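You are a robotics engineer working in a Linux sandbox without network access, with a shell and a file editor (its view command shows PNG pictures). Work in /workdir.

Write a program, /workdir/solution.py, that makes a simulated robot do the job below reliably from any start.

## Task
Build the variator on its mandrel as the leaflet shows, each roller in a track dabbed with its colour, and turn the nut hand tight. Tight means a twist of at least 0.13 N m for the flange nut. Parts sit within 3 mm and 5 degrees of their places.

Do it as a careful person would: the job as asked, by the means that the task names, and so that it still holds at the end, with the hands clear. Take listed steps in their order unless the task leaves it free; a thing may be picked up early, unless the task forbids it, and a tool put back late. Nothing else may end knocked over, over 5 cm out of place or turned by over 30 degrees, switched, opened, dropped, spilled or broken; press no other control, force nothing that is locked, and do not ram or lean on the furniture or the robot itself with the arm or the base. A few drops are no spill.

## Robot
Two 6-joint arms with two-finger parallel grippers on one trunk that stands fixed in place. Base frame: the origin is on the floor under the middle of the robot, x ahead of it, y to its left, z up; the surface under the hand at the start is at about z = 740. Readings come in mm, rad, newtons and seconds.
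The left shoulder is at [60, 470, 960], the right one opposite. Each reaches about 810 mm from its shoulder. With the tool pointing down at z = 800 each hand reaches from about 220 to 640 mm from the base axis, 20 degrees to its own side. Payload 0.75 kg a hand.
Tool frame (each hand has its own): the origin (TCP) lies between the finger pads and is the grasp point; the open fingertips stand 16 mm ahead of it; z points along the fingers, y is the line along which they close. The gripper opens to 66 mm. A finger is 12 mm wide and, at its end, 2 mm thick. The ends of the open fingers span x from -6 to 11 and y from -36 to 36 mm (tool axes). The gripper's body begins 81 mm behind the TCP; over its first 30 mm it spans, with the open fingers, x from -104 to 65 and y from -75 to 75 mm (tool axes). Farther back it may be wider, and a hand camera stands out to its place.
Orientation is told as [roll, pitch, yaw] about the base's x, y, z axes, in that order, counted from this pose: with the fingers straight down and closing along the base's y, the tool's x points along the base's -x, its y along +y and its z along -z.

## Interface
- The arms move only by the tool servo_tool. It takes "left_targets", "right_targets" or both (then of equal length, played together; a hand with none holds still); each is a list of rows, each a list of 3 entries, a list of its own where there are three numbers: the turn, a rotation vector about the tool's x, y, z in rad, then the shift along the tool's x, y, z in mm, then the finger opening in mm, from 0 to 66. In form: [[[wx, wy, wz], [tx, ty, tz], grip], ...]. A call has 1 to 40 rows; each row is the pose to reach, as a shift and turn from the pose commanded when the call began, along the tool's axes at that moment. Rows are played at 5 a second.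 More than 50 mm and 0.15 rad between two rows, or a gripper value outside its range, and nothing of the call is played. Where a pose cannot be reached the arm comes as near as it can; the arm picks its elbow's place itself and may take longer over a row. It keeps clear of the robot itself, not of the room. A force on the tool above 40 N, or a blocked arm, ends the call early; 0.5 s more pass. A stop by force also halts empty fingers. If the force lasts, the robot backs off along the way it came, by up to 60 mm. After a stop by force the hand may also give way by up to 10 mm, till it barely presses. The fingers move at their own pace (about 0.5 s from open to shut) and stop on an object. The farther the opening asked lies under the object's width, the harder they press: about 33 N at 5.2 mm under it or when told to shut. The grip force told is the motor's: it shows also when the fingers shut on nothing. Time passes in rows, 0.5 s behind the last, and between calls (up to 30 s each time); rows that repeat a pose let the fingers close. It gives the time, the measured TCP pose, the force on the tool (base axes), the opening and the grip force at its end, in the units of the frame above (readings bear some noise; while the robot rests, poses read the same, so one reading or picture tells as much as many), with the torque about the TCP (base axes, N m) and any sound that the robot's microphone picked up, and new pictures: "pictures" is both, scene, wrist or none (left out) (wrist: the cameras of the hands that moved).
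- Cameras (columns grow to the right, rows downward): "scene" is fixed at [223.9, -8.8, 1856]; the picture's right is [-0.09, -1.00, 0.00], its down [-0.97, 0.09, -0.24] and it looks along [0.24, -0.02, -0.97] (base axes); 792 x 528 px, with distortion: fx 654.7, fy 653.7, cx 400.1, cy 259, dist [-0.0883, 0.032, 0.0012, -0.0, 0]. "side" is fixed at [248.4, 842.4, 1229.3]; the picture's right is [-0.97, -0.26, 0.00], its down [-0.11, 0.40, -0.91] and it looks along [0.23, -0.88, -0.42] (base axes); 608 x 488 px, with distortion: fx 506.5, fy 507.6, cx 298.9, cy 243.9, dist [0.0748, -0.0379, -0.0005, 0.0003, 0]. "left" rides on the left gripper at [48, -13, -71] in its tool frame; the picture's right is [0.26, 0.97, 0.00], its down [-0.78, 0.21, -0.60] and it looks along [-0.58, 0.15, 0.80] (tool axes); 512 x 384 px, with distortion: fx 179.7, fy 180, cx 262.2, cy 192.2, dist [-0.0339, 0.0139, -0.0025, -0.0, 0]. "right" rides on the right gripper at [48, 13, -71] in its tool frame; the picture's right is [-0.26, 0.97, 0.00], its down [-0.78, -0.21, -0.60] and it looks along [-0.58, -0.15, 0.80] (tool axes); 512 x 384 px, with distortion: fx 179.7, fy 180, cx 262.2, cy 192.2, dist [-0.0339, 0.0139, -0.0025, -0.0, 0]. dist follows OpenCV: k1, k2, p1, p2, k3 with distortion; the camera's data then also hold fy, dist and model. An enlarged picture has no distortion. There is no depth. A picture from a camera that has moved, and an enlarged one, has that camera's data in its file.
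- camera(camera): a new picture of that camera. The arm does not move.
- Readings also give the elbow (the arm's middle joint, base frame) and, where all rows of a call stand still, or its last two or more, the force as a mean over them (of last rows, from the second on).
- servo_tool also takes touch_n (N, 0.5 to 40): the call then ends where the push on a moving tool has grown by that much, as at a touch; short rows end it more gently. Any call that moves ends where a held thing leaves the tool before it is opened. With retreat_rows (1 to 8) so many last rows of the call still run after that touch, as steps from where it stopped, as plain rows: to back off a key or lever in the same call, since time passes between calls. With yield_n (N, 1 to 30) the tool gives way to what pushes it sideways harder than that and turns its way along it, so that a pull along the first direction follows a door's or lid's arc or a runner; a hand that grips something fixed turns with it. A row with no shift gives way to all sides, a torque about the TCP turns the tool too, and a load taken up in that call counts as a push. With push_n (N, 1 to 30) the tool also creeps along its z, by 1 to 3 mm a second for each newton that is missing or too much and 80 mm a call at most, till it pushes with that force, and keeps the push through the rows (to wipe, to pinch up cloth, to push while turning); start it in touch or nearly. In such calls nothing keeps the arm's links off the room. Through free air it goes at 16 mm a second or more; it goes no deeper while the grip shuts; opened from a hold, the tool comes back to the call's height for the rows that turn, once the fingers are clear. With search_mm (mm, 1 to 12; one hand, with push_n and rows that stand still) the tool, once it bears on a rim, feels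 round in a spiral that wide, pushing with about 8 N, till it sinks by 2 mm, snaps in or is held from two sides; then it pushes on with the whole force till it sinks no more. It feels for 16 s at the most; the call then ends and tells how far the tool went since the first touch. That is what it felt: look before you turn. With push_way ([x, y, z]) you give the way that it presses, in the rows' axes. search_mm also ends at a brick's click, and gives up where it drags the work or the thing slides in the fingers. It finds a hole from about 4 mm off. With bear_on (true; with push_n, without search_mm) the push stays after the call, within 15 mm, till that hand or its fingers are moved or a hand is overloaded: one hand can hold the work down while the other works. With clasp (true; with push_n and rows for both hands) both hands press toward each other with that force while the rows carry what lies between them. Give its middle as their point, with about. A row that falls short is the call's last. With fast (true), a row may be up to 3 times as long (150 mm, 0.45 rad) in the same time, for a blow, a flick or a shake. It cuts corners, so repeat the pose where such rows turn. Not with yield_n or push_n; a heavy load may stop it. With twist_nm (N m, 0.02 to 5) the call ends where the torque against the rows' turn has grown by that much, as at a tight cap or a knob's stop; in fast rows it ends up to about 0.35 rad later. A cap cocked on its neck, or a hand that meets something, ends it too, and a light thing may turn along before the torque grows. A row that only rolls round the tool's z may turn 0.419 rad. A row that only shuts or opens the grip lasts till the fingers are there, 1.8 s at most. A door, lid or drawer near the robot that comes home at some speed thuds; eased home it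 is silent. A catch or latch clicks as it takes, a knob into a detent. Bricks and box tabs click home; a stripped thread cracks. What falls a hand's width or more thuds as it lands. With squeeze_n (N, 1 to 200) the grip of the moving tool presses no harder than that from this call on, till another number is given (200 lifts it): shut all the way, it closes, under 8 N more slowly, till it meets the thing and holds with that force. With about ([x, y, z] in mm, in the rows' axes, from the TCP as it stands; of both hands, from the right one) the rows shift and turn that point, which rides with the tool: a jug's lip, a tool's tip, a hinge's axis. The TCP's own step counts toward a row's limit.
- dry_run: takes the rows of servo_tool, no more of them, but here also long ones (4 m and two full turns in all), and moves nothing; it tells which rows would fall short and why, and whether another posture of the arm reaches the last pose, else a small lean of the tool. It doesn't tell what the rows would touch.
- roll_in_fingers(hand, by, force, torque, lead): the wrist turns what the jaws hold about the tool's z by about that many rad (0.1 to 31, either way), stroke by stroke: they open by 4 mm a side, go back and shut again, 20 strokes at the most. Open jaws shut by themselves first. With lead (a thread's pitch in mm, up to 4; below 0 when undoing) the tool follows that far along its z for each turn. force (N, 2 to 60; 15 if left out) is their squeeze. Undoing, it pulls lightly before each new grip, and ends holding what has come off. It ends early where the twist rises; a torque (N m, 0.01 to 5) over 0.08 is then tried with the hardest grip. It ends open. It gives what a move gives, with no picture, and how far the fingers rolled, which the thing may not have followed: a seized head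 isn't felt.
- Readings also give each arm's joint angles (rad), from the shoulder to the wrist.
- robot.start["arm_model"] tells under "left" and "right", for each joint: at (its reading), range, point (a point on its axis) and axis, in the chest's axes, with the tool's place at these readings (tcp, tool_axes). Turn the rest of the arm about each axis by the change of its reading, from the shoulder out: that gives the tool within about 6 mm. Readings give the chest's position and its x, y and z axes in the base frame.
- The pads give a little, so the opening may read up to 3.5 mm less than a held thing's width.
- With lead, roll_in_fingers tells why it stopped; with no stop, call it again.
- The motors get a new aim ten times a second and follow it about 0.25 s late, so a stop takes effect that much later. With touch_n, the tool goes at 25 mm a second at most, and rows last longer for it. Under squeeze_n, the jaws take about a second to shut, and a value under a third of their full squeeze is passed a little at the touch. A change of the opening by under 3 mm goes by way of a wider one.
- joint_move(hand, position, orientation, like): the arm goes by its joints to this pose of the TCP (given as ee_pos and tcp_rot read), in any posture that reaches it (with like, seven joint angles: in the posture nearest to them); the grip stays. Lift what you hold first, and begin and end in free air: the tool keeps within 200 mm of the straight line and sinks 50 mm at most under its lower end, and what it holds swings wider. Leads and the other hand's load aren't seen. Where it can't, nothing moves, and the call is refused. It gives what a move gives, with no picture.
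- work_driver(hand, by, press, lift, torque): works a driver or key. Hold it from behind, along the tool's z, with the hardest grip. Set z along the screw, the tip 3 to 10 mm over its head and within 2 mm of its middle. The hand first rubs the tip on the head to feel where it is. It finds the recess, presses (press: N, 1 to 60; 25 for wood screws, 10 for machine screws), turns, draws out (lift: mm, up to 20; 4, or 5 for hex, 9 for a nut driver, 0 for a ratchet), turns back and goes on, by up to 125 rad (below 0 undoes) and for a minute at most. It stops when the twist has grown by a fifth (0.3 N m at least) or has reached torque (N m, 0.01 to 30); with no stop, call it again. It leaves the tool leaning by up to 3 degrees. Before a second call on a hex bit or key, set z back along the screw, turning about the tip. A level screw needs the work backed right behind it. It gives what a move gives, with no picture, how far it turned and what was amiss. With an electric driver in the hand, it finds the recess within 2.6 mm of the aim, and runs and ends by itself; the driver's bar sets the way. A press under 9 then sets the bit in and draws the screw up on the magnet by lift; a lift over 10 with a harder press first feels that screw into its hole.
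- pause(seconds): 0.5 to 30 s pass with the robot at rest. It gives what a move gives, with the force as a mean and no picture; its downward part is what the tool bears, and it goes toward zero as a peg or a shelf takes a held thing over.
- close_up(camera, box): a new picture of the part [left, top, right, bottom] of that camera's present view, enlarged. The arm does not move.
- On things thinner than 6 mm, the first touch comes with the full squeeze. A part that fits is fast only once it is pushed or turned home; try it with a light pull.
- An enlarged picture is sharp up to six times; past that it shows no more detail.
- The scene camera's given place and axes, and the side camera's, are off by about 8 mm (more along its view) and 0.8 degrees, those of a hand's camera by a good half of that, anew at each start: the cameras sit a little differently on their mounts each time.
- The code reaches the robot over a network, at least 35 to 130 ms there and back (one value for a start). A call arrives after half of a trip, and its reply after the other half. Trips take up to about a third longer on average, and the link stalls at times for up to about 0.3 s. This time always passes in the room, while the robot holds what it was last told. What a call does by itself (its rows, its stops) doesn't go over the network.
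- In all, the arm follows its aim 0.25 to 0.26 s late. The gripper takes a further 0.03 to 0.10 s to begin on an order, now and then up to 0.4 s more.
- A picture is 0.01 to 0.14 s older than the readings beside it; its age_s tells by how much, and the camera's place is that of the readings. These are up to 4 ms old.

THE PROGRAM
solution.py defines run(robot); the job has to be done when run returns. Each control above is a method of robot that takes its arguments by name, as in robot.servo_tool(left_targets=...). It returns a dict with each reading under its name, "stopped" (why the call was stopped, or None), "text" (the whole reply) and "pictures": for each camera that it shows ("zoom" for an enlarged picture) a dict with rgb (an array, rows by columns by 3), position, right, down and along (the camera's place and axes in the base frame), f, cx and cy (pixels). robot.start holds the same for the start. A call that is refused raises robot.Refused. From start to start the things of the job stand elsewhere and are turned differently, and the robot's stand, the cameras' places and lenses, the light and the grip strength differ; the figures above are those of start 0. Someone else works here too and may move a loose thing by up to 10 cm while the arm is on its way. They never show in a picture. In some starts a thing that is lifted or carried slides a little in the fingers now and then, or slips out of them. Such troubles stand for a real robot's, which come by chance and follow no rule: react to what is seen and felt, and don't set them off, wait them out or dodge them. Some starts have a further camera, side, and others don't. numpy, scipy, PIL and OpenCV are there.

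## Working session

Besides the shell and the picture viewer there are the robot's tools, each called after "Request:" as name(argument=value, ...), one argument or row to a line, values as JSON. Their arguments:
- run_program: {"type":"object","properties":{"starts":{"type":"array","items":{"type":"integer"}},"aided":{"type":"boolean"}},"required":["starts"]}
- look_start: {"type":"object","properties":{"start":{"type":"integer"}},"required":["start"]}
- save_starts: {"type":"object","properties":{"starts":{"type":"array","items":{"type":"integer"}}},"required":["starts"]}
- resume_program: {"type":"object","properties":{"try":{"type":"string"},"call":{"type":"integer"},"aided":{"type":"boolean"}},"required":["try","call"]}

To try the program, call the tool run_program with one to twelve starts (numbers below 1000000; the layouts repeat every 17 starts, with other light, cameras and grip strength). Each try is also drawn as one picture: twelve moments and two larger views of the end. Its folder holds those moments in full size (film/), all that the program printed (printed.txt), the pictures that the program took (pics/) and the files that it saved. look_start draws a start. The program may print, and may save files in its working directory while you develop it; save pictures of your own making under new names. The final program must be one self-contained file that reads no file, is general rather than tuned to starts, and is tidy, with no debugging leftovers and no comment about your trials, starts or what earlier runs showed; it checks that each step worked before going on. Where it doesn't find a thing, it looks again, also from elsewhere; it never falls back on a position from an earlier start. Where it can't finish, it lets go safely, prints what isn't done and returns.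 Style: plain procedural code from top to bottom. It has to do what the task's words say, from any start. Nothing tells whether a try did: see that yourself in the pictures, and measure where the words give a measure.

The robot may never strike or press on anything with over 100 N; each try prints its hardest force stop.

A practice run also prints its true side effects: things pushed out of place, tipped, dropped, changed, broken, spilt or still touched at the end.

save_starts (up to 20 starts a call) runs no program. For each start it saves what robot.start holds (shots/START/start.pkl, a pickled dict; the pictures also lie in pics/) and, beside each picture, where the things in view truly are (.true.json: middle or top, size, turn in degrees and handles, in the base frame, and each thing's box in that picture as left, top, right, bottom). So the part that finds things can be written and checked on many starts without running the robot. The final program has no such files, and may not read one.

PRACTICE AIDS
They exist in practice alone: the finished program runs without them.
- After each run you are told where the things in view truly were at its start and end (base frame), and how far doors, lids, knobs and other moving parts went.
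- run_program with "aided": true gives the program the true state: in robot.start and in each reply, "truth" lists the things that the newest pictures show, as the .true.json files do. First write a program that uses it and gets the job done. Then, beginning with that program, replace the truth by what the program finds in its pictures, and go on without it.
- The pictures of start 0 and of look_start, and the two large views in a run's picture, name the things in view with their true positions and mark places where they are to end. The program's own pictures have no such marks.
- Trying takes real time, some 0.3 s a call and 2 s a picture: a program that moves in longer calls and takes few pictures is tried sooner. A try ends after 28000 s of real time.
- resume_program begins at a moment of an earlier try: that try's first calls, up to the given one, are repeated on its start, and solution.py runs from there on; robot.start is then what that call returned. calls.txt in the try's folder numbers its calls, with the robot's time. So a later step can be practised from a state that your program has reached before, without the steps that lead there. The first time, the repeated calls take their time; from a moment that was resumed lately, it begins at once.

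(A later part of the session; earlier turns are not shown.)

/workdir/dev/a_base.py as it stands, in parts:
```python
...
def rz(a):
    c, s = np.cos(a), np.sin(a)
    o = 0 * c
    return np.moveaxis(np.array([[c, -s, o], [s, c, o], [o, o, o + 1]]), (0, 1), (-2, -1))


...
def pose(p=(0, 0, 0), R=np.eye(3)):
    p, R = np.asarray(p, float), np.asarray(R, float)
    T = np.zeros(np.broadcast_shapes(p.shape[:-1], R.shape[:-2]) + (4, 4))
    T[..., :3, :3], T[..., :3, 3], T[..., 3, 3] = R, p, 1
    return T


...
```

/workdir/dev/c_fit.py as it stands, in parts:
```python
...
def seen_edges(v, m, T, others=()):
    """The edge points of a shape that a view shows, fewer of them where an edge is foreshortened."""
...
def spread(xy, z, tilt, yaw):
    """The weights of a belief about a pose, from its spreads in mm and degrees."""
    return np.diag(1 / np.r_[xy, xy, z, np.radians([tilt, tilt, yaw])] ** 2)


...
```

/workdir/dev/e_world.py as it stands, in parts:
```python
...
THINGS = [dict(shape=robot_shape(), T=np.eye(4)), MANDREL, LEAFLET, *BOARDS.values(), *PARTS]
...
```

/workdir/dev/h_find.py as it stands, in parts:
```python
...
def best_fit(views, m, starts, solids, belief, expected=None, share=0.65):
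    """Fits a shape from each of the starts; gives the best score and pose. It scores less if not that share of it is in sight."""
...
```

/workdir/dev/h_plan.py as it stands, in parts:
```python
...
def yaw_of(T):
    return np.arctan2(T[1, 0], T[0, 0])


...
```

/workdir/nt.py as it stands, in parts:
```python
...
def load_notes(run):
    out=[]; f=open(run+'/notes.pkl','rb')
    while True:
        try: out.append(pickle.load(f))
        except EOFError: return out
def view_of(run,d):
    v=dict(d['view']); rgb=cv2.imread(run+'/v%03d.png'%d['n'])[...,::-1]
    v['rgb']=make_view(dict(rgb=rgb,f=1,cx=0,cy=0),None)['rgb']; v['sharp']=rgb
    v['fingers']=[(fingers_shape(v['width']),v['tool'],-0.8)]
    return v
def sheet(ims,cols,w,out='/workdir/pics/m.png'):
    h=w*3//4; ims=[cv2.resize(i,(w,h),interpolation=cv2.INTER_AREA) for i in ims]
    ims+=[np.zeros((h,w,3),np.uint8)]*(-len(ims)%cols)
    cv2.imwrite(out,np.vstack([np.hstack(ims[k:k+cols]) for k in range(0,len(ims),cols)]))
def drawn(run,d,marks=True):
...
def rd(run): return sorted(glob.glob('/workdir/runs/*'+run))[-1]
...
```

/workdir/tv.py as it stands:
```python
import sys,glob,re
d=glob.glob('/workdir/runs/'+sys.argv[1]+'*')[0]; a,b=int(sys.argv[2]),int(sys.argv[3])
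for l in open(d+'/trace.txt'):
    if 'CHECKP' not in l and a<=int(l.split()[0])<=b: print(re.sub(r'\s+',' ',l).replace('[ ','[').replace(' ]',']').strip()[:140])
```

View /workdir/pics/m.png

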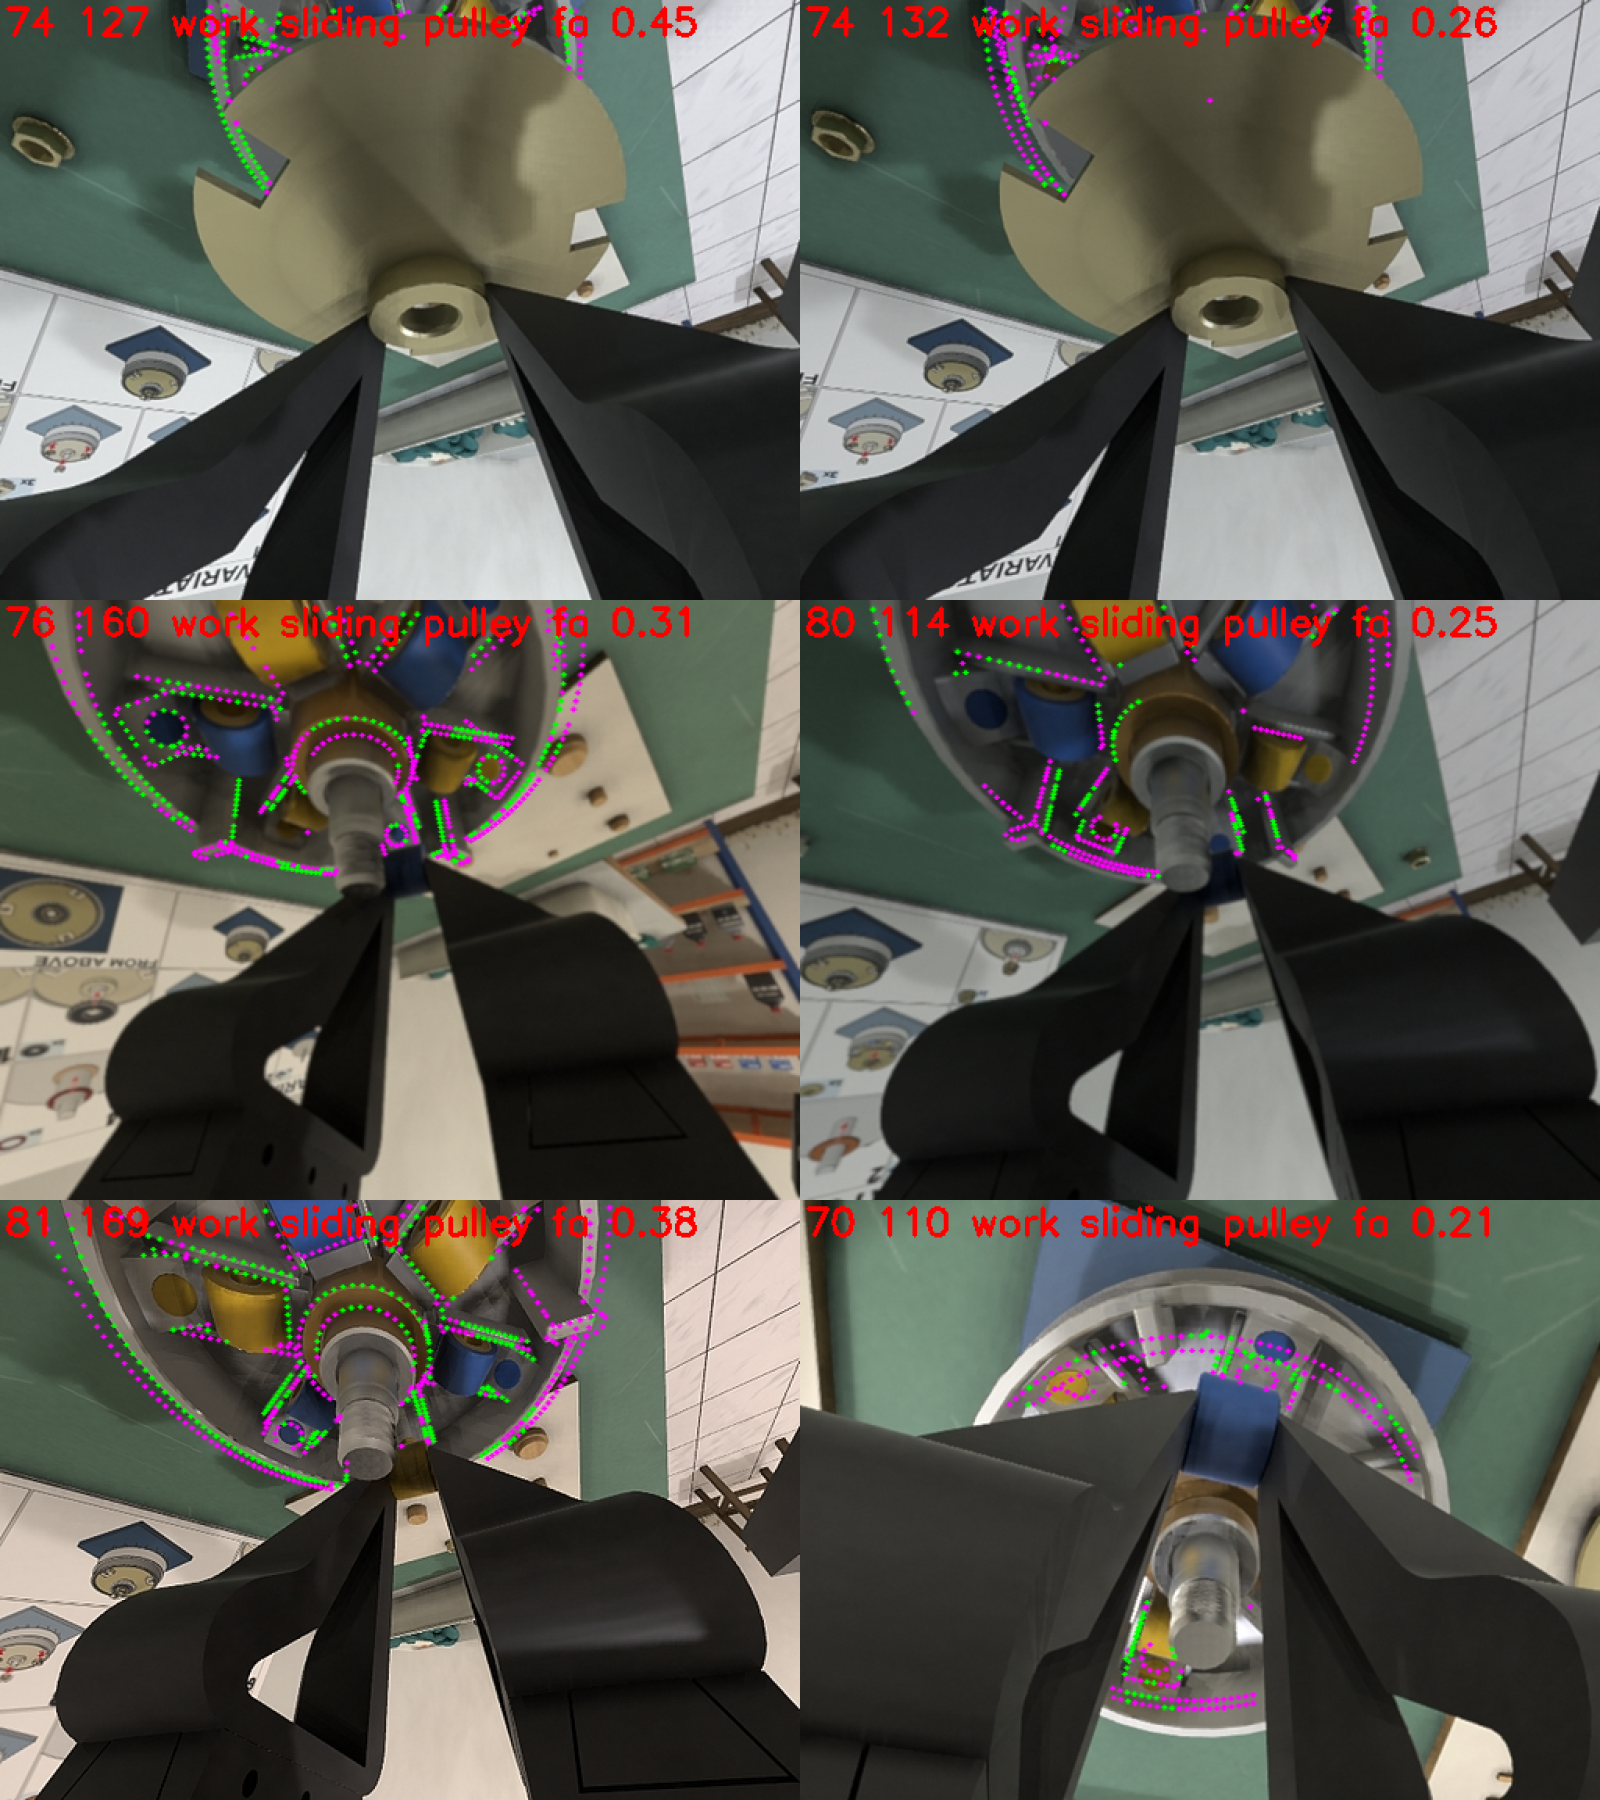

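```bash
cd /workdir; python3 tv.py 029_start70 180 345 | cut -c1-150 | grep -v -e CHECKPOINT -e ' held ' | head -120; cat jl.py cl.py
```

```text
182 269 loose roller v74 0.79
182 269 moved [0.66 -0.45 0.03 0.02 0. -0.45]
185 273 settled [-0.88 -0.51 -0.94]
186 274 closed 13.1 for 14
188 276 slid [-0.07 0.11 -0.04 1.37 0.01 0.56] width 13.1
188 276 PUT roller right True 12.7 5 22
190 280 slid [0.24 0.01 -0.25 -0.11 3.46 0.27] width 13.1
191 280 work mandrel v77 0.72
191 280 off [-0.35 -0.15 0.09 0. -0.01 0.19]
191 280 work sliding pulley face v77 0.78
191 280 off [0.06 -0.39 -0.08 0.09 0.01 -0.15]
194 284 settled [-1.28 0.88 -4.15]
194 284 SETBACK the hand met something on its way down
196 287 PUT roller right True 12.41 2 17.4
198 289 slid [0.07 0.02 -0.12 0.17 -6.04 -0.15] width 13.1
199 289 work mandrel v79 0.76
199 289 off [0.11 -0.29 0.06 0. -0.01 -0.03]
199 289 work sliding pulley face v79 0.76
199 289 off [-0. 0.03 -0.14 -0.05 0.01 0.04]
202 293 settled [-1.57 -2.67 -4.16]
202 293 SETBACK the hand met something on its way down
204 296 PUT roller right True 13.54 5 17.4
206 298 slid [-0.09 -0.04 0.25 -0.19 1.99 0.27] width 13.1
207 298 work mandrel v81 0.77
207 298 off [-0.02 -0.02 0.02 0. -0.01 0.08]
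207 298 work sliding pulley face v81 0.77
207 298 off [-0.01 -0. 0.09 0.01 0.05 -0.02]
210 302 settled [-1.07 -0.6 -3.04]
210 302 SETBACK the hand met something on its way down
212 305 PUT roller right True 13.31 5 17.4
214 307 slid [0. 0.01 0.01 -0. -1.79 -0.15] width 13.1
215 307 work mandrel v83 0.76
215 307 off [-0.12 -0. 0.06 0. -0.01 -0.07]
215 307 work sliding pulley face v83 0.76
215 307 off [-0. 0.02 -0.07 0. -0.01 0.05]
218 310 settled [0.93 -0.31 1.06]
221 314 settled [-0.47 -0.37 -0.47]
222 315 crept to [0.87 1.48 0.3] force [2.3 2.1 6.6]
223 316 crept to [1.35 1.85 -0.06] force [2.6 2.3 7.2]
223 316 left -0.06 lift 5
226 320 work mandrel v84 0.72
226 320 off [0.4 0.01 0.06 0. -0. -0.03]
226 320 work sliding pulley face v84 0.73
226 320 off [-1.26 0.01 0.08 -0.01 -0.01 5.1]
227 320 seated roller v85 0.77
227 320 off [0.24 1.3 -0.16 -3.6 -1.67 -4.5]
227 320 MOVE roller right 12.19 1 26
229 325 loose roller v86 0.71
229 325 moved [0.45 0.08 0.07 0.04 0. -0.06]
232 329 settled [0.46 -0.32 0.44]
233 331 closed 13. for 14
235 332 slid [-0.05 0.19 -0.1 2.14 4.65 0.47] width 13.
235 332 PUT roller right True 12.73 5 22
237 336 slid [-0.41 -0.03 0.95 0.82 -5.79 0.12] width 13.
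238 336 work mandrel v89 0.77
238 336 off [0.04 0.21 0.21 -0.04 -0. -0.18]
238 336 work sliding pulley face v89 0.71
238 336 off [-0.35 0.18 -0.07 -0.08 -0.02 0.21]
241 340 settled [-0.29 -0.57 -1.22]
244 343 settled [0.4 1.03 0.23]
247 346 settled [0.68 0.13 -0.19]
248 348 crept to [0.82 2.21 2.38] force [-0.2 -0.3 5.8]
249 349 crept to [1.12 2.46 2.1] force [0.2 -1. 6.8]
249 349 left 2.1 lift 5
252 353 work mandrel v90 0.67
252 353 off [0.14 -0.23 -0.23 -0.02 -0. -0.]
252 353 work sliding pulley face v90 0.69
252 353 off [0.48 -0.05 -0.14 0.02 -0. -10.55]
253 353 seated roller v91 0.8
253 353 off [2.19 0.84 -0.22 1.72 0.6 1.17]
253 353 MOVE roller None 18.07 0 None
253 353 spin right -81.74 of -81.74
255 360 work mandrel v92 0.74
255 360 off [0.17 0.29 -0.05 0. 0. 0.13]
255 360 work sliding pulley face v92 0.77
255 360 off [0.24 -0.21 0.06 0.13 0.02 -0.06]
258 364 settled [-0.15 0.32 0.31]
259 365 closed 2.2 for 3.3
263 374 work mandrel v93 0.77
263 374 off [-0.25 -0.58 0.02 -0.01 0. -0.1]
263 374 work sliding pulley face v93 0.7
263 374 off [0.4 0.71 0.01 -0.08 -0.01 -0.34]
263 374 MOVE roller right 12.07 1 26
265 379 loose roller v94 0.76
265 379 moved [0.39 -0.08 0.04 0.04 0. 0.04]
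268 383 settled [-1.11 0.44 0.33]
269 384 closed 12.9 for 14
271 386 slid [0.15 0.34 -0.54 2.88 -2.78 -0.95] width 12.9
271 386 PUT roller right True 12.18 5 22
273 390 slid [-0.04 -0.01 -0.01 0.14 -0.07 0.57] width 12.9
274 390 work mandrel v97 0.76
274 390 off [-0.23 0.39 0.04 -0. -0. 0.08]
274 390 work sliding pulley face v97 0.76
274 390 off [0.07 -0.26 0.03 -0.11 -0.15 -0.08]
277 393 settled [-0.78 -0.73 -1.04]
280 396 settled [-0.23 -0.46 -0.82]
281 398 crept to [0.88 1.4 1.41] force [1. 0. 8.1]
282 399 crept to [0.99 1.41 1.21] force [1.2 -1. 7.4]
282 399 left 1.21 lift 5
285 404 work mandrel v98 0.69
285 404 off [0.38 0.04 -0.3 0.01 0. -0.02]
285 404 work sliding pulley face v98 0.7
285 404 off [0.14 -1.05 -0.06 -0.05 0.02 -5.44]
286 404 seated roller v99 0.85
286 404 off [0.83 1.71 -0.31 -0.41 -0.5 0.37]
286 404 MOVE roller None 18.06 0 None
286 404 spin right -54.62 of -54.62
288 410 work mandrel v100 0.74
288 410 off [0. -0.11 0.1 -0. 0.01 -0.12]
288 410 work sliding pulley face v100 0.69
288 410 off [0.2 -0.35 0.38 -0.2 -0.1 0.22]
291 414 settled [1.54 0.87 3.56]
294 417 settled [2.63 -0.31 3.47]
297 421 settled [-0.44 -0.35 -2.5]
300 424 settled [1.59 -0.82 -0.76]
303 427 settled [1.53 -0.09 1.48]
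304 429 closed 2.5 for 3.3
308 436 work mandrel v101 0.59
308 436 off [0.58 0.26 -0.07 -0. -0.01 1.02]
308 436 work sliding pulley face v101 0.31
"""python3 jl.py RUN first last : joint-level log"""
from nt import *
run=rd(sys.argv[1]); a,b=int(sys.argv[2]),int(sys.argv[3]); load_ck(run)
L=load_log(run); off=0
first=int(open(run+'/trace.txt').readline().split()[0]) if L[1]['call']==1 and 'resum' in open(run+'/solution.py').read().split('def run')[-1] else 0
last={}
for d in L:
    if d['tag']=='close_up': continue
    take_in(d)
    for h in HANDS:
        rows=d['args'].get(h+'_targets')
        q=ARM[h]['q']
        if rows and a<=d['call']<=b:
            D=pose(rows[-1][1],turn(rows[-1][0])); dq=inverse(h,forward(h,last[h])@D)-last[h]
            opts={k:v for k,v in d['args'].items() if not k.endswith('targets') and k!='push_way'}
            f=lambda x,p=1:np.array2string(np.asarray(x,float),precision=p,suppress_small=True,floatmode='fixed',max_line_width=200)
            print(d['call'],h[0],len(rows),'cmd',f(dq*1000),'got',f((q-last[h])*1000),'p',f(here(h)[:3,3]),'F',f(d[h+'_ft_force'],0),'w',d[h+'_width'],opts or '',d['stopped'] or '')
        last[h]=q
"""python3 cl.py RUN call : nearest things to the hand at that call"""
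from nt import *
run=rd(sys.argv[1])
for call in map(int,sys.argv[2:]):
    cks=[c for c in sorted(glob.glob(run+'/ck*.pkl')) if int(c[-8:-4])>=call]; restore(pickle.load(open(cks[0] if cks else sorted(glob.glob(run+'/ck*.pkl'))[-1],'rb')))
    for d in load_log(run):
        if d['call']<=call and d['tag']!='close_up':
            take_in(d); h='left' if 'left_targets' in d['args'] else 'right'
    T=here(h); P=hand_points(ARM[h]['width']); X=apply(T,P[:,:3]); M=inv(MANDREL['T'])
    print(call,h,'tool z',T[:3,2].round(2),'x',T[:3,0].round(2),'tcp',apply(M,T[:3,3]).round(1))
    for t in THINGS:
        if t['T'] is not None and t is not ARM[h]['held']:
            g=gaps(X,[(t['shape'],t['T'])],25,False); k=g.argmin()
            if g[k]<12: print('  ',t.get('kind',{}).get('name','fixed'),g[k].round(1),'tool',P[k,:3].round(1),'at r,z',np.hypot(*apply(M,X[k])[:2]).round(1),apply(M,X[k])[2].round(1))
    p=ARM[h]['held']
    if p:
        Y=apply(T@p['in_hand'],part_points(p)); print('  held middle',apply(M@T@p['in_hand'],p['shape']['middle']).round(1),'in hand',p['in_hand'][:3,3].round(1))
        for t in THINGS:
            if t['T'] is not None and t is not p:
                g=gaps(Y,[(t['shape'],t['T'])],25,False); k=g.argmin()
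                if g[k]<6: print('   held-',t.get('kind',{}).get('name','fixed'),g[k].round(1),np.hypot(*apply(M,Y[k])[:2]).round(1),apply(M,Y[k])[2].round(1))
```

```bash
cd /workdir; python3 jl.py 029_start70 189 223 | cut -c1-220;  python3 jl.py 029_start70 300 325 | cut -c1-220; python3 cl.py 029_start70 194 202 210 218 304; python3 - <<'E'
from nt import *
r=rd('029_start70')
ims=[drawn(r,d) for d in load_notes(r) if d['n'] in (100,101) and 'pulley' in d['tag']]
sheet(ims,2,800)
E
```

```text
189 r 19 cmd [  -60.1   271.1  -591.5   400.2   -40.5 -1649.9] got [  -63.5   258.9  -618.9   390.9   -26.1 -1633.4] p [426.9  41.2 871.7] F [-3. -3.  2.] w 13.1  
192 r 3 cmd [ -18.8  -27.7   98.7   96.0 -108.6 -106.5] got [ -19.8  -26.8  113.4  106.2 -115.9 -119.5] p [428.4  36.5 861.0] F [6. 6. 0.] w 13.1  
193 r 2 cmd [  4.5   1.8   0.0   0.0 -13.7   0.0] got [ 1.2 -1.1  2.7 -1.9 -7.3 -0.9] p [428.8  37.0 861.1] F [-4. -6.  0.] w 13.1 {'touch_n': 25} 
194 r 2 cmd [  2.6   9.5   0.2   0.1 -10.0  -0.1] got [ 1.4  3.6 -0.4  1.3 -9.8 -1.0] p [429.4  38.3 859.7] F [-5. -6.  2.] w 13.1 {'touch_n': 25} 
195 r 3 cmd [ 0.0  0.0 -0.0 -0.0  0.0  0.0] got [ 0.3  1.1  0.7  0.7 -1.7 -1.0] p [429.3  38.4 858.9] F [-8. -8.  1.] w 13.1  
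196 r 9 cmd [  -8.2  -99.1 -103.6  -66.1  149.7  102.4] got [  0.2 -74.3 -87.5 -62.7 137.1  99.4] p [430.1  39.0 924.7] F [ 0.  0. -5.] w 13.1  
197 r 5 cmd [  9.0  85.2  75.7  50.7 -95.2 -80.3] got [  2.1  54.9  58.3  38.1 -86.8 -66.3] p [428.1  39.2 876.9] F [1. 1. 3.] w 13.1  
200 r 4 cmd [  15.8   70.8 -133.6 -119.3  123.8  114.0] got [  14.5   79.6 -134.5 -115.2  128.4  105.7] p [429.3  38.7 861.0] F [-10. -13.   1.] w 13.1  
201 r 2 cmd [  3.5   0.0   1.7   0.0 -10.3   0.0] got [ 2.0 -0.6  1.6  3.1 -8.6 -0.6] p [429.0  40.5 861.5] F [-6. -8.  1.] w 13.1 {'touch_n': 25} 
202 r 2 cmd [  1.5   3.7  11.0   0.0 -17.2  -0.0] got [  3.6   1.5   5.1  -1.8 -23.7   1.6] p [430.0  43.2 860.1] F [3. 2. 2.] w 13.1 {'touch_n': 25} 
203 r 3 cmd [ 0.0  0.0  0.0 -0.0  0.0  0.0] got [ 0.1 -0.5  2.3  0.4 -1.7 -0.7] p [429.8  43.1 859.7] F [2. 1. 2.] w 13.1  
204 r 9 cmd [  -6.1  -82.6 -131.1  -39.6  163.8   75.8] got [  -1.1  -49.9 -129.0  -40.7  170.4   78.3] p [431.1  42.9 925.3] F [ 1. -1. -5.] w 13.1  
205 r 5 cmd [   7.9   59.5  122.0   34.7 -122.9  -69.0] got [   3.2   25.3  117.5   31.0 -127.4  -65.6] p [426.7  41.8 876.1] F [2. 0. 3.] w 13.1  
208 r 3 cmd [-12.6  -7.6  59.2  41.5 -68.3 -47.0] got [ -9.1  -0.2  56.9  45.1 -67.5 -48.7] p [427.7  40.3 862.4] F [3. 3. 1.] w 13.1  
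209 r 2 cmd [ -0.0  -0.0   6.0  -0.0 -10.8   0.0] got [ 0.0  0.2  0.2  0.1 -0.4 -0.2] p [427.7  40.3 862.2] F [-3. -3.  2.] w 13.1 {'touch_n': 25} 
210 r 2 cmd [  0.2   6.3   6.5  -0.0 -13.6  -0.0] got [  0.6   1.7   8.9  -3.2 -21.6   0.5] p [429.4  40.6 859.1] F [ 0. -0.  3.] w 13.1 {'touch_n': 25} 
211 r 3 cmd [ 0.0  0.0 -0.0 -0.0  0.0  0.0] got [-1.1  0.9  2.2  3.6 -1.9 -3.3] p [429.5  40.3 858.1] F [-2. -3.  3.] w 13.1  
212 r 9 cmd [  -8.6  -90.0 -120.0  -45.3  161.7   81.8] got [  -4.1  -62.2 -107.0  -46.6  162.4   78.6] p [431.2  37.9 923.2] F [-1.  2. -5.] w 13.1  
213 r 5 cmd [  12.1   69.4  100.4   43.0 -121.9  -72.9] got [   5.8   45.6   74.2   41.2 -116.6  -58.7] p [428.5  42.8 877.2] F [0. 1. 4.] w 13.1  
216 r 3 cmd [  1.9  24.0 -20.9 -35.8  22.2  23.4] got [  0.3  19.7 -11.8 -35.3  16.5  21.1] p [430.3  38.0 866.0] F [0. 0. 3.] w 13.1  
217 r 2 cmd [ 5.6  8.5  0.2  0.1 -9.4 -0.1] got [ 4.7  8.7  0.6  2.2 -7.5 -1.7] p [428.2  40.1 860.9] F [2. 1. 2.] w 13.1 {'touch_n': 25} 
218 r 2 cmd [ 0.6  8.2  0.2  0.0 -6.5 -0.1] got [  1.4   8.2   4.1   3.6 -11.1  -2.9] p [427.5  40.9 855.2] F [-1. -0.  3.] w 13.1 {'touch_n': 25} 
219 r 4 cmd [ -3.6 -12.3  -9.7  -1.4  20.9   2.8] got [ -1.4 -12.9 -13.9  -7.3  27.8   5.2] p [427.9  40.1 866.2] F [0. 0. 3.] w 13.1  
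220 r 2 cmd [  0.9   6.6   4.6   0.0 -13.6  -0.0] got [ 0.0  9.6  1.4  2.0 -8.1 -2.7] p [428.1  40.2 860.3] F [-2. -1.  3.] w 13.1 {'touch_n': 25} 
221 r 2 cmd [  0.9   5.0   6.0   0.0 -12.6  -0.0] got [  0.2   2.7   9.0   3.8 -19.1  -3.3] p [428.8  40.9 856.7] F [1. 0. 4.] w 13.1 {'touch_n': 25} 
222 r 5 cmd [-0.0  0.0  0.0  0.0 -0.0 -0.0] got [  0.0  11.2  15.6  12.0 -32.4 -15.8] p [429.2  41.8 846.7] F [2. 2. 7.] w 13.1 {'push_n': 4.5} 
223 r 3 cmd [0.0 0.0 0.0 0.0 0.0 0.0] got [ 0.2 -0.4  3.1  0.8 -6.7 -3.1] p [429.5  42.1 846.4] F [3. 2. 7.] w 13.1 {'push_n': 4.5} 
300 r 2 cmd [-4.2  2.8  0.2 -0.1 -4.2 -0.0] got [-2.2  0.7 -0.5 -0.1 -3.4 -1.0] p [390.8  43.3 854.3] F [-7. -6.  2.] w 14.8 {'touch_n': 25} 
301 r 4 cmd [  4.3 -11.6   2.7   2.7   3.1  -0.3] got [  2.2 -11.9   7.6   4.3  -2.0  -0.5] p [389.2  44.6 859.6] F [-10.  -9.   0.] w 14.8  
302 r 2 cmd [-2.4  6.0  0.3 -0.0 -2.5 -0.1] got [-0.1  0.4  8.4  1.5 -3.5 -1.3] p [388.4  43.8 856.9] F [-7. -8.  2.] w 14.8 {'touch_n': 25} 
303 r 2 cmd [-4.6  4.6  0.4 -0.1 -5.6 -0.1] got [ -4.8  15.7 -14.5   0.4   6.0   1.6] p [390.9  42.6 852.1] F [-13. -12.   2.] w 14.8 {'touch_n': 25} 
304 r 3 cmd [0.0 0.0 0.0 0.0 0.0 0.0] got [ 0.6 -2.0  3.7 -1.8 -1.0 -0.9] p [390.5  42.3 851.9] F [-5. -5.  3.] w 2.5  
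305 r 15 cmd [ 211.2 -216.0  427.5 -370.2 -770.8 1110.9] got [ 204.2 -225.7  440.0 -369.2 -775.9 1109.0] p [380.7  90.7 851.6] F [ -9. -12.   5.] w 3.0  
306 r 3 cmd [ 0.0 -0.0  0.0  0.0 -0.0 -0.0] got [ 0.5 -0.4  0.5 -2.9  1.7 -1.9] p [380.4  90.4 851.4] F [-1. -0.  0.] w 14.8  
307 r 5 cmd [ -7.6 -76.2 -34.0 -37.8  83.0  41.7] got [ -1.0 -46.0 -25.7 -38.1  74.4  42.6] p [380.7  88.9 882.1] F [-0. -0. -5.] w 14.8  
309 r 16 cmd [-156.7 -247.1  627.8 -264.2  274.7 1148.5] got [-159.1 -282.8  621.3 -258.2  267.5 1148.8] p [ 337.3 -156.3  815.6] F [ 1. -0.  4.] w 25.9  
311 r 5 cmd [ -9.2  69.3   1.1   2.5 -70.9 -22.9] got [-12.4  69.8   0.2  13.4 -72.0 -23.1] p [ 342.0 -156.3  786.2] F [1. 1. 2.] w 25.9  
312 r 2 cmd [  2.7  11.0   6.3   0.1 -11.3  -0.1] got [ 1.4 13.4  6.2  0.0 -9.7 -1.2] p [ 339.6 -158.1  779.2] F [ 1. -1.  3.] w 25.9 {'touch_n': 25} 
313 r 2 cmd [  0.8  10.3   5.0   0.1 -13.1  -0.0] got [  1.0   7.2   5.4  -1.2 -14.2   3.4] p [ 338.9 -158.5  775.0] F [1. 1. 3.] w 25.9 {'touch_n': 25} 
314 r 3 cmd [ 0.0  0.0  0.0  0.0  0.0 -0.0] got [ 0.3  3.4 -2.5  0.9  1.2 -0.2] p [ 338.8 -158.2  774.1] F [-0. -1.  5.] w 13.2  
315 r 5 cmd [ -7.9 -97.4 -26.1  -2.2  92.6   0.4] got [ -0.2 -73.4 -10.1  -5.5  86.4   0.2] p [ 338.8 -159.1  807.2] F [-0. -0. -6.] w 13.2  
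317 r 16 cmd [ 127.1  271.2 -604.8   73.7 -152.1 -846.5] got [ 120.1  257.5 -629.5   63.3 -137.8 -839.1] p [412.8  45.4 872.7] F [-4. -5.  2.] w 13.2  
320 r 4 cmd [  -9.3   85.9 -170.6   15.8  195.1  -60.9] got [  -8.3   87.0 -169.7   13.6  198.6  -54.0] p [414.4  45.7 864.7] F [-2. -2.  2.] w 13.2  
321 r 2 cmd [  2.8   5.6   4.4   0.0 -14.2   0.0] got [  0.2   2.4   3.4   7.6 -12.5 -11.7] p [414.1  47.4 863.0] F [-2. -3.  2.] w 13.2 {'touch_n': 25} 
322 r 2 cmd [  0.5   7.1   7.3   0.0 -13.3  -0.0] got [  0.7   5.7   3.6   1.6 -14.2  -1.6] p [414.4  48.6 859.3] F [-0.  1.  4.] w 13.2 {'touch_n': 25} 
323 r 3 cmd [-0.0  0.0  0.0  0.0  0.0 -0.0] got [ 0.3 -0.1  1.5  0.0 -1.5  0.1] p [414.2  48.6 858.9] F [1. 1. 3.] w 13.2  
324 r 9 cmd [  -8.2  -82.6 -136.3  -10.6  178.7   19.5] got [  -1.5  -54.5 -112.5  -15.3  172.9   16.6] p [414.6  46.5 921.5] F [ 1.  0. -5.] w 13.2  
325 r 16 cmd [   77.9   -74.9   764.3   907.2  -629.8 -1281.7] got [   75.3  -101.5   744.0   900.2  -631.6 -1269.6] p [288.5  41.7 799.6] F [-1. -1.  3.] w 13.2  
194 right tool z [ 0.05  0.56 -0.83] x [-0.09 -0.83 -0.56] tcp [-37.7  -2.5 119.5]
   sliding pulley face 4.0 tool [  2.9 -12.8   5.2] at r,z 39.9 113.5
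  held middle [-32.4  -2.1 103.2] in hand [ 4.7  0.1 16.5]
   held- sliding pulley face 5.6 32.7 94.1
202 right tool z [ 0.04  0.47 -0.88] x [-0.09 -0.88 -0.47] tcp [-32.4  -2.4 119.9]
   sliding pulley face 3.9 tool [  7.  -14.6   1.2] at r,z 41.3 115.4
  held middle [-28.9  -2.  103.2] in hand [ 4.8  0.1 16.4]
   held- sliding pulley face 4.2 20.7 100.9
210 right tool z [ 0.04  0.49 -0.87] x [-0.09 -0.86 -0.49] tcp [-35.1  -2.1 118.9]
   sliding pulley face 4.4 tool [  7.  -14.6   1.2] at r,z 43.6 114.3
  held middle [-30.9  -1.8 102. ] in hand [ 4.7  0.1 16.7]
   held- sliding pulley face 4.5 31.3 93.0
218 right tool z [ 0.03  0.46 -0.88] x [-0.09 -0.88 -0.47] tcp [-35.   -0.1 114.8]
   sliding pulley face 5.7 tool [  2.1 -16.9  -3.8] at r,z 41.8 117.0
   roller 0.6 tool [ 8.7 -8.2 15.2] at r,z 36.4 97.2
304 right tool z [-0.36  0.49 -0.79] x [ 0.44 -0.66 -0.61] tcp [-36.1  36.3 109.8]
   sliding pulley face -1.6 tool [6.6 1.9 8.2] at r,z 53.3 99.6
```

View /workdir/pics/m.png

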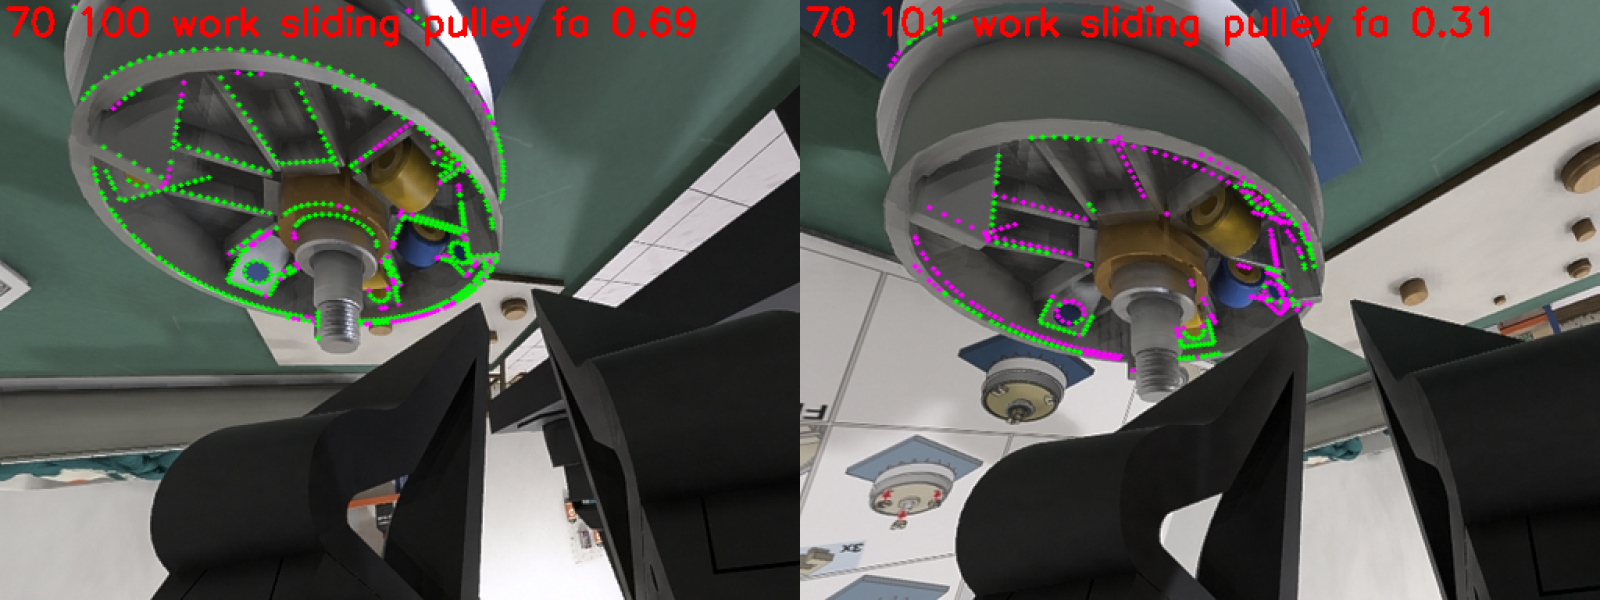

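```bash
cd /workdir; python3 tv.py 029_start70 308 365 | cut -c1-150 | grep -v -e CHECKPOINT -e ' held ' | head -70; ls runs/029_start70 | grep -v '^v' | head -80 | tr '\n' ' '; python3 - <<'E'
from nt import *
r=rd('029_start70')
ims=[drawn(r,d) for d in load_notes(r) if d['n'] in (101,105,110) and 'work' in d['tag']]
print(len(ims))
sheet(ims,3,600)
E
```

```text
308 436 work mandrel v101 0.59
308 436 off [0.58 0.26 -0.07 -0. -0.01 1.02]
308 436 work sliding pulley face v101 0.31
308 436 off [1.27 0.45 0.38 0.32 -0.78 -3.44]
308 436 MOVE roller right 12.36 1 26
310 441 loose roller v102 0.81
310 441 moved [0.48 -0.28 0.01 0.03 0. 0.68]
313 444 settled [-0.38 0.03 -0.73]
314 446 closed 13.2 for 14
316 447 slid [0.05 0.06 0.32 1.41 -0.19 1.18] width 13.2
316 447 PUT roller right True 12.29 3 17.4
318 451 slid [0.14 -0.01 -0.28 0.37 -6.48 0.18] width 13.2
319 451 work mandrel v105 0.53
319 451 off [-0.83 0.41 0.23 -0.02 0. -0.22]
319 451 work sliding pulley face v105 0.3
319 451 off [-0.49 0.87 0.15 0.01 -0.12 -3.4]
322 455 settled [-0.76 -1.41 -3.54]
322 455 SETBACK the hand met something on its way down
324 458 PUT roller right False 23.28 0 22
326 463 slid [0.11 -0.02 0.03 0.31 0.34 0.02] width 13.2
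329 467 settled [-0.13 -0.15 -0.69]
331 469 MOVE roller left 10.74 1 26
334 482 loose roller v107 0.74
334 482 moved [-0.81 -1.37 0.14 -0. 0.01 2.29]
337 486 settled [0.18 -0.23 -0.05]
338 487 closed 13.3 for 14
340 489 slid [-0.53 0.26 0.74 -1.21 2.91 -0.6] width 13.3
340 489 PUT roller left True 10.66 0 22
342 495 slid [0.16 0.21 -0.93 0.29 -1.48 0.15] width 13.3
343 495 work sliding pulley face v110 0.21
343 495 off [0.11 -0.04 0.03 0.07 0.21 0.06]
343 495 SETBACK the mandrel is not where it was
349 511 find work v111 0.37
351 514 find work v112 0.48
353 517 find work v113 0.34
356 526 find work v114 0.42
356 526 SETBACK the mandrel was not found again
360 534 slid [0.17 0.05 -0.17 -0.3 0.04 -0.62] width 13.3
363 537 settled [1.05 0.18 0.56]
calls.txt ck0085.pkl ck0093.pkl ck0107.pkl ck0115.pkl ck0132.pkl ck0140.pkl ck0153.pkl ck0164.pkl ck0176.pkl ck0179.pkl ck0188.pkl ck0196.pkl ck0204.pkl ck0212.pkl ck0227.pkl ck0235.pkl ck0253.pkl ck0263.pkl ck0271.pkl ck0286.pkl ck0308.pkl ck0316.pkl ck0324.pkl ck0331.pkl ck0340.pkl ck0345.pkl film film.png log.pkl map072.png notes.pkl pics printed.txt solution.py trace.txt 5
```

View /workdir/pics/m.png

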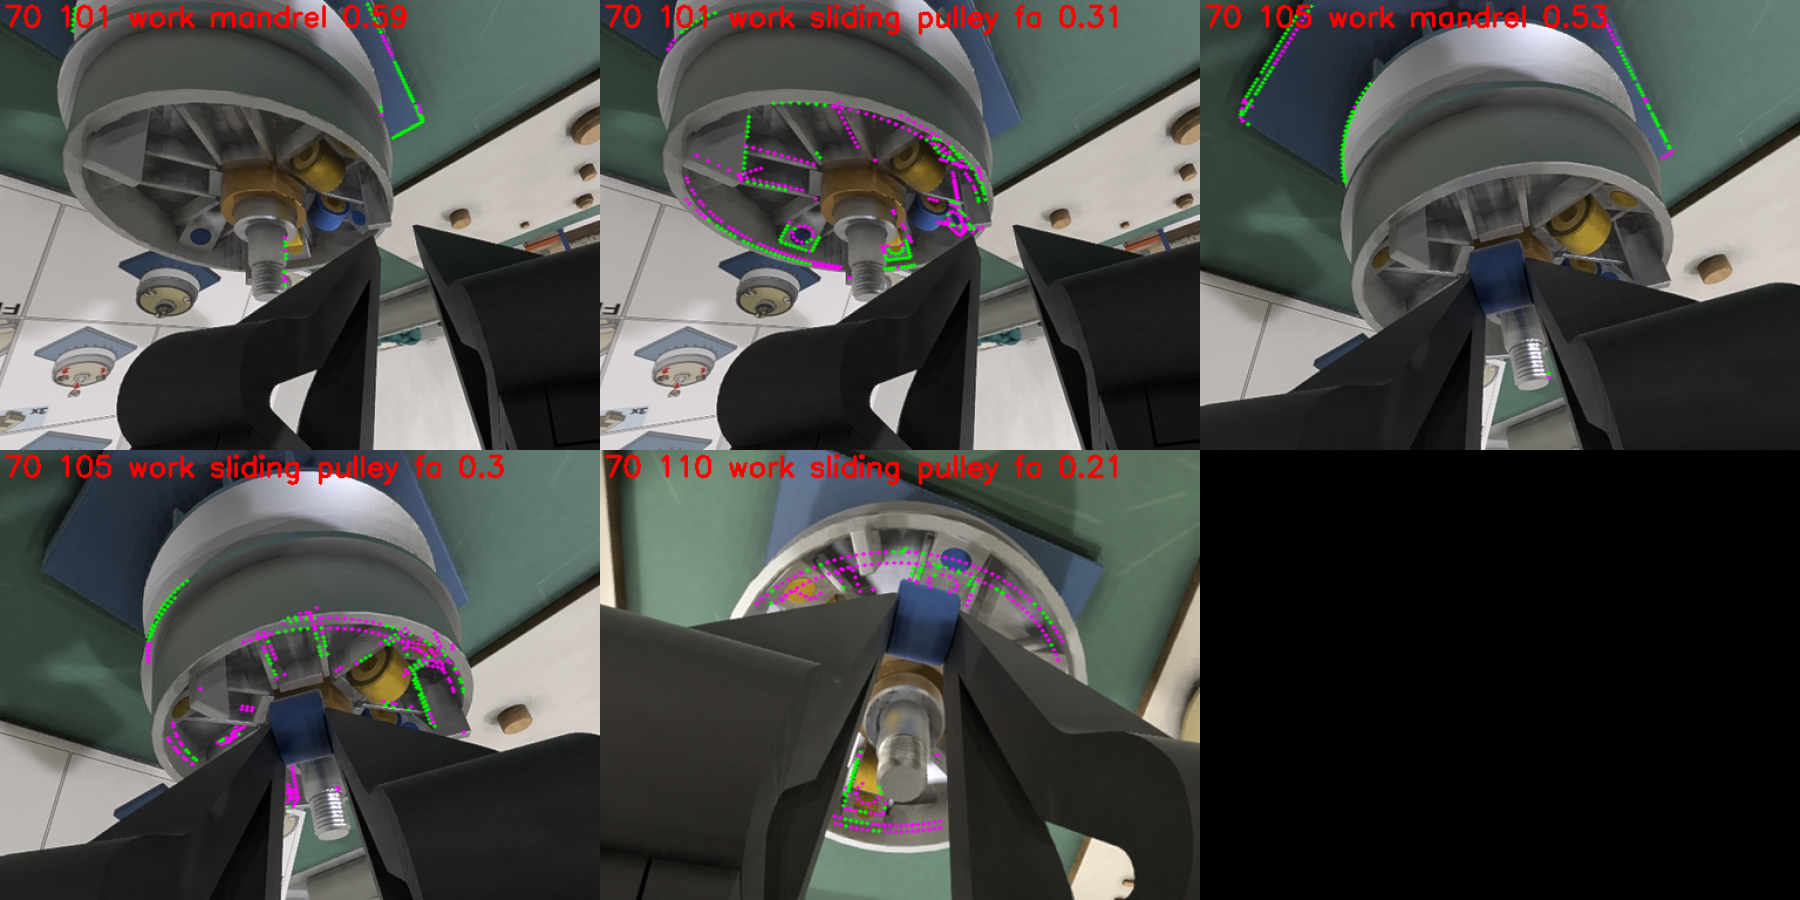

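```bash
cd /workdir; python3 - <<'E'
from nt import *
def ortho(T):
    u,_,vt=np.linalg.svd(T[:3,:3]); return pose(T[:3,3],u@vt)
for run,ns in (('029_start74',(127,132)),('029_start76',(160,163)),('029_start80',(114,)),('029_start81',(169,172)),('029_start70',(101,105,110)),('029_start71',(116,119))):
    r=rd(run)
    for d in load_notes(r):
        if d['n'] in ns and 'pulley' in d['tag']:
            i,T=d['items'][0]; v=view_of(r,d)
            solids=[(t['shape'],ortho(U)) for j,(t,U) in enumerate(zip(THINGS,d['things'])) if U is not None and j!=i]
            G=pose(np.append(d['things'][1][:2,3],806.2),rz(yaw_of(T)))
            sc,T2=best_fit([v],THINGS[i]['shape'],[G@pose(R=rz(a)) for a in np.radians([0,-3,3,-7,7])],solids,spread(1,0.2,0.3,5),share=0)
            print(run,d['n'],np.linalg.svd(T[:3,:3])[1].round(3),np.linalg.svd(d['things'][1][:3,:3])[1].round(3),round(d['score'],2),round(sc,2),len(seen_edges(v,THINGS[i]['shape'],T2,solids)[0]))
E
```

```text
029_start74 127 [1.04 1.02 1.01] [1.03 1.01 1.  ] 0.45 0.68 132
029_start74 132 [1.1  1.04 1.01] [1.08 1.04 1.01] 0.26 0.69 126
029_start76 160 [1.05 1.02 0.98] [1.03 1.01 0.98] 0.31 0.55 603
029_start76 163 [1.11 1.05 0.95] [1.09 1.04 0.95] 0.18 0.56 587
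029_start80 114 [1.02 0.95 0.94] [1.02 0.97 0.96] 0.25 0.58 639
029_start81 169 [1.04 1.03 1.03] [1.01 1.01 1.01] 0.38 0.67 591
029_start81 172 [1.07 1.06 1.05] [1.04 1.03 1.03] 0.26 0.68 574
029_start70 101 [1.   0.97 0.94] [1.01 0.98 0.95] 0.31 0.68 881
029_start70 105 [1.02 0.93 0.86] [1.04 0.94 0.86] 0.3 0.72 621
029_start70 110 [1.02 0.93 0.86] [1.04 0.94 0.86] 0.21 0.74 455
029_start71 116 [1.12 0.96 0.91] [1.04 1.   0.96] 0.2 0.67 598
029_start71 119 [1.22 0.95 0.84] [1.12 0.99 0.89] 0.17 0.55 665
```

```bash
cd /workdir; python3 jl.py 029_start81 272 290 | cut -c1-220; python3 tv.py 029_start81 270 292 | cut -c1-150; python3 tv.py 029_start76 395 430 | cut -c1-150
```

```text
272 l 5 cmd [ -0.2 -83.9 -28.9   6.6  78.6   0.2] got [ -1.7 -45.9  -1.3   6.0  77.8   1.1] p [546.7 174.0 812.7] F [-0.  0. -9.] w 32.6  
274 l 17 cmd [-435.1 -254.4   25.8  -39.1  208.0   -1.9] got [-450.3 -245.1   11.7   -0.9  205.2  -16.4] p [356.8  11.3 934.9] F [  9. -14.  -4.] w 32.6  
277 l 5 cmd [ 15.8  48.0  75.9  -7.0 -98.6  16.0] got [ 23.3   8.0  81.1 -13.0 -99.9  14.6] p [364.2  19.7 908.1] F [ 0. -1. -0.] w 32.6  
278 l 3 cmd [ 0.0  0.0  0.0 -0.0 -0.0  0.0] got [-0.3  1.0 -0.6  0.3  1.7 -0.3] p [364.0  19.8 907.7] F [ 2. -1.  0.] w 32.6  
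279 l 3 cmd [  7.7 -44.4 -50.5   6.3  59.6   0.1] got [  0.8 -12.2 -32.7   7.0  53.2   1.6] p [364.8  21.1 922.6] F [-1. -0. -9.] w 32.6  
280 l 3 cmd [-18.9  18.2 -36.1  -7.2  43.4  -9.2] got [-12.8  -4.3 -42.1  -2.1  47.7  -4.3] p [359.7  15.4 936.9] F [-7. 10. -5.] w 32.6  
283 l 6 cmd [   4.7   29.8   83.7    0.4 -105.0   -3.9] got [  6.8  24.8  63.2  -1.8 -93.6  -7.5] p [362.9  17.4 906.7] F [ 2. -2.  0.] w 32.6  
284 l 2 cmd [ -4.7  10.4  14.5  -0.0 -21.0   0.0] got [ -3.5   6.2  21.2  -0.3 -27.5   2.0] p [360.7  17.3 897.6] F [ 1. -2.  0.] w 32.6 {'touch_n': 25} 
285 l 2 cmd [ -0.6   8.2   3.7   0.0 -10.0  -0.0] got [ 0.1  7.9  0.1  0.1 -8.0 -0.1] p [361.4  16.6 893.7] F [ 1. -1. -0.] w 32.6 {'touch_n': 25} 
286 l 8 cmd [ 0.0 -0.0  0.0  0.0 -0.0  0.0] got [ -2.8  23.8  30.8   3.4 -55.8  -3.1] p [360.6  16.5 873.4] F [ 1. -1.  0.] w 32.6 {'push_n': 4.5} 
287 l 8 cmd [ 0.0 -0.0  0.0 -0.0 -0.0  0.0] got [ -1.0  33.3  30.3   1.2 -64.6  -1.3] p [360.3  16.8 848.8] F [ 2. -1.  0.] w 32.6 {'push_n': 4.5} 
288 l 3 cmd [0.0 0.0 0.0 0.0 0.0 0.0] got [-0.3  0.7  2.2  0.6 -6.8 -2.9] p [360.5  16.4 848.1] F [-4.  7.  7.] w 32.6 {'push_n': 4.5} 
289 l 3 cmd [-0.0 -0.0  0.0  0.0  0.0 -0.0] got [-0.1  0.3 -0.5  0.0  0.2 -0.1] p [360.5  16.3 848.1] F [-2.  4.  4.] w 32.6 {'push_n': 4.5} 
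290 l 3 cmd [-0.0 -0.0 -0.0  0.0  0.0 -0.0] got [ 0.3  0.3  0.5 -4.7 -0.5  1.5] p [360.0  16.1 847.9] F [-1.  2.  1.] w 40.7  
270 439 settled [-0.55 0.61 0.22]
271 440 closed 32.6 for 32.9
273 442 held sliding pulley face v125 0.71
273 442 slid [0.19 0.33 -0.37 -0.18 -0.18 -0.09] width 32.6
273 442 PUT sliding pulley face left True 10.21 0 40.9
275 446 held sliding pulley face v126 0.69
275 446 slid [-0.01 -0.06 -0.12 0.04 0.04 0.05] width 32.6
277 448 SETBACK the hand met something on its way down
279 450 PUT sliding pulley face left True 10.21 0 40.9
281 452 held sliding pulley face v128 0.68
281 452 slid [0.01 -0.01 -0.01 0.01 -0. -0.] width 32.6
285 456 settled [-0.95 0.08 -1.46]
286 458 crept to [0.28 -0.14 26.17] force [1.1 -1. 0.]
287 460 crept to [0.05 0.22 1.62] force [1.8 -0.7 0.]
288 462 crept to [0.37 -0.38 0.91] force [-3.9 7.1 7.]
289 463 crept to [0.37 -0.48 0.91] force [-1.6 3.8 4.5]
289 463 left 0.91 lift 0
292 466 seated sliding pulley face v130 0.77
292 466 off [0.7 0.13 0.04 0.05 -0.04 0.59]
396 582 held roller v115 0.89
396 582 slid [0.36 0.03 0.16 1.86 0.01 0.06] width 13.3
396 582 PUT roller left True 10.28 0 22
398 587 held roller v116 0.8
398 587 slid [-0.09 0.08 0.25 -0.39 3.48 -0.1] width 13.2
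399 587 work mandrel v117 0.79
399 587 off [0.65 0.55 0.13 -0.02 0.02 -0.06]
399 587 work sliding pulley face v117 0.75
399 587 off [-0.23 0.19 0.19 0.21 0.17 0.03]
402 590 settled [-0.97 0.57 -2.82]
405 594 settled [0.64 0.49 -0.95]
408 597 settled [-0.51 1.16 -0.34]
411 601 settled [0.74 0.38 -0.36]
412 602 crept to [0.35 -0.26 -0.65] force [2.1 -3. 8.2]
413 604 crept to [0.45 -0.26 -0.65] force [-0.5 -0.3 6.9]
413 604 left -0.65 lift 0
416 607 work mandrel v118 0.74
416 607 off [0.16 -0.03 0.01 -0.01 -0.01 -0.14]
416 607 work sliding pulley face v118 0.4
416 607 off [-0.54 -0.76 -0.15 0.04 0.42 4.55]
417 607 seated roller v119 0.67
417 607 off [1.2 -2.02 0.32 1.34 -0.11 1.97]
417 607 MOVE roller right 15.48 1 26
420 617 loose roller v120 0.35
420 617 SETBACK the roller is not where it was
425 627 examine roller v121 [0.62]
427 631 examine2 roller v122 0.42
```

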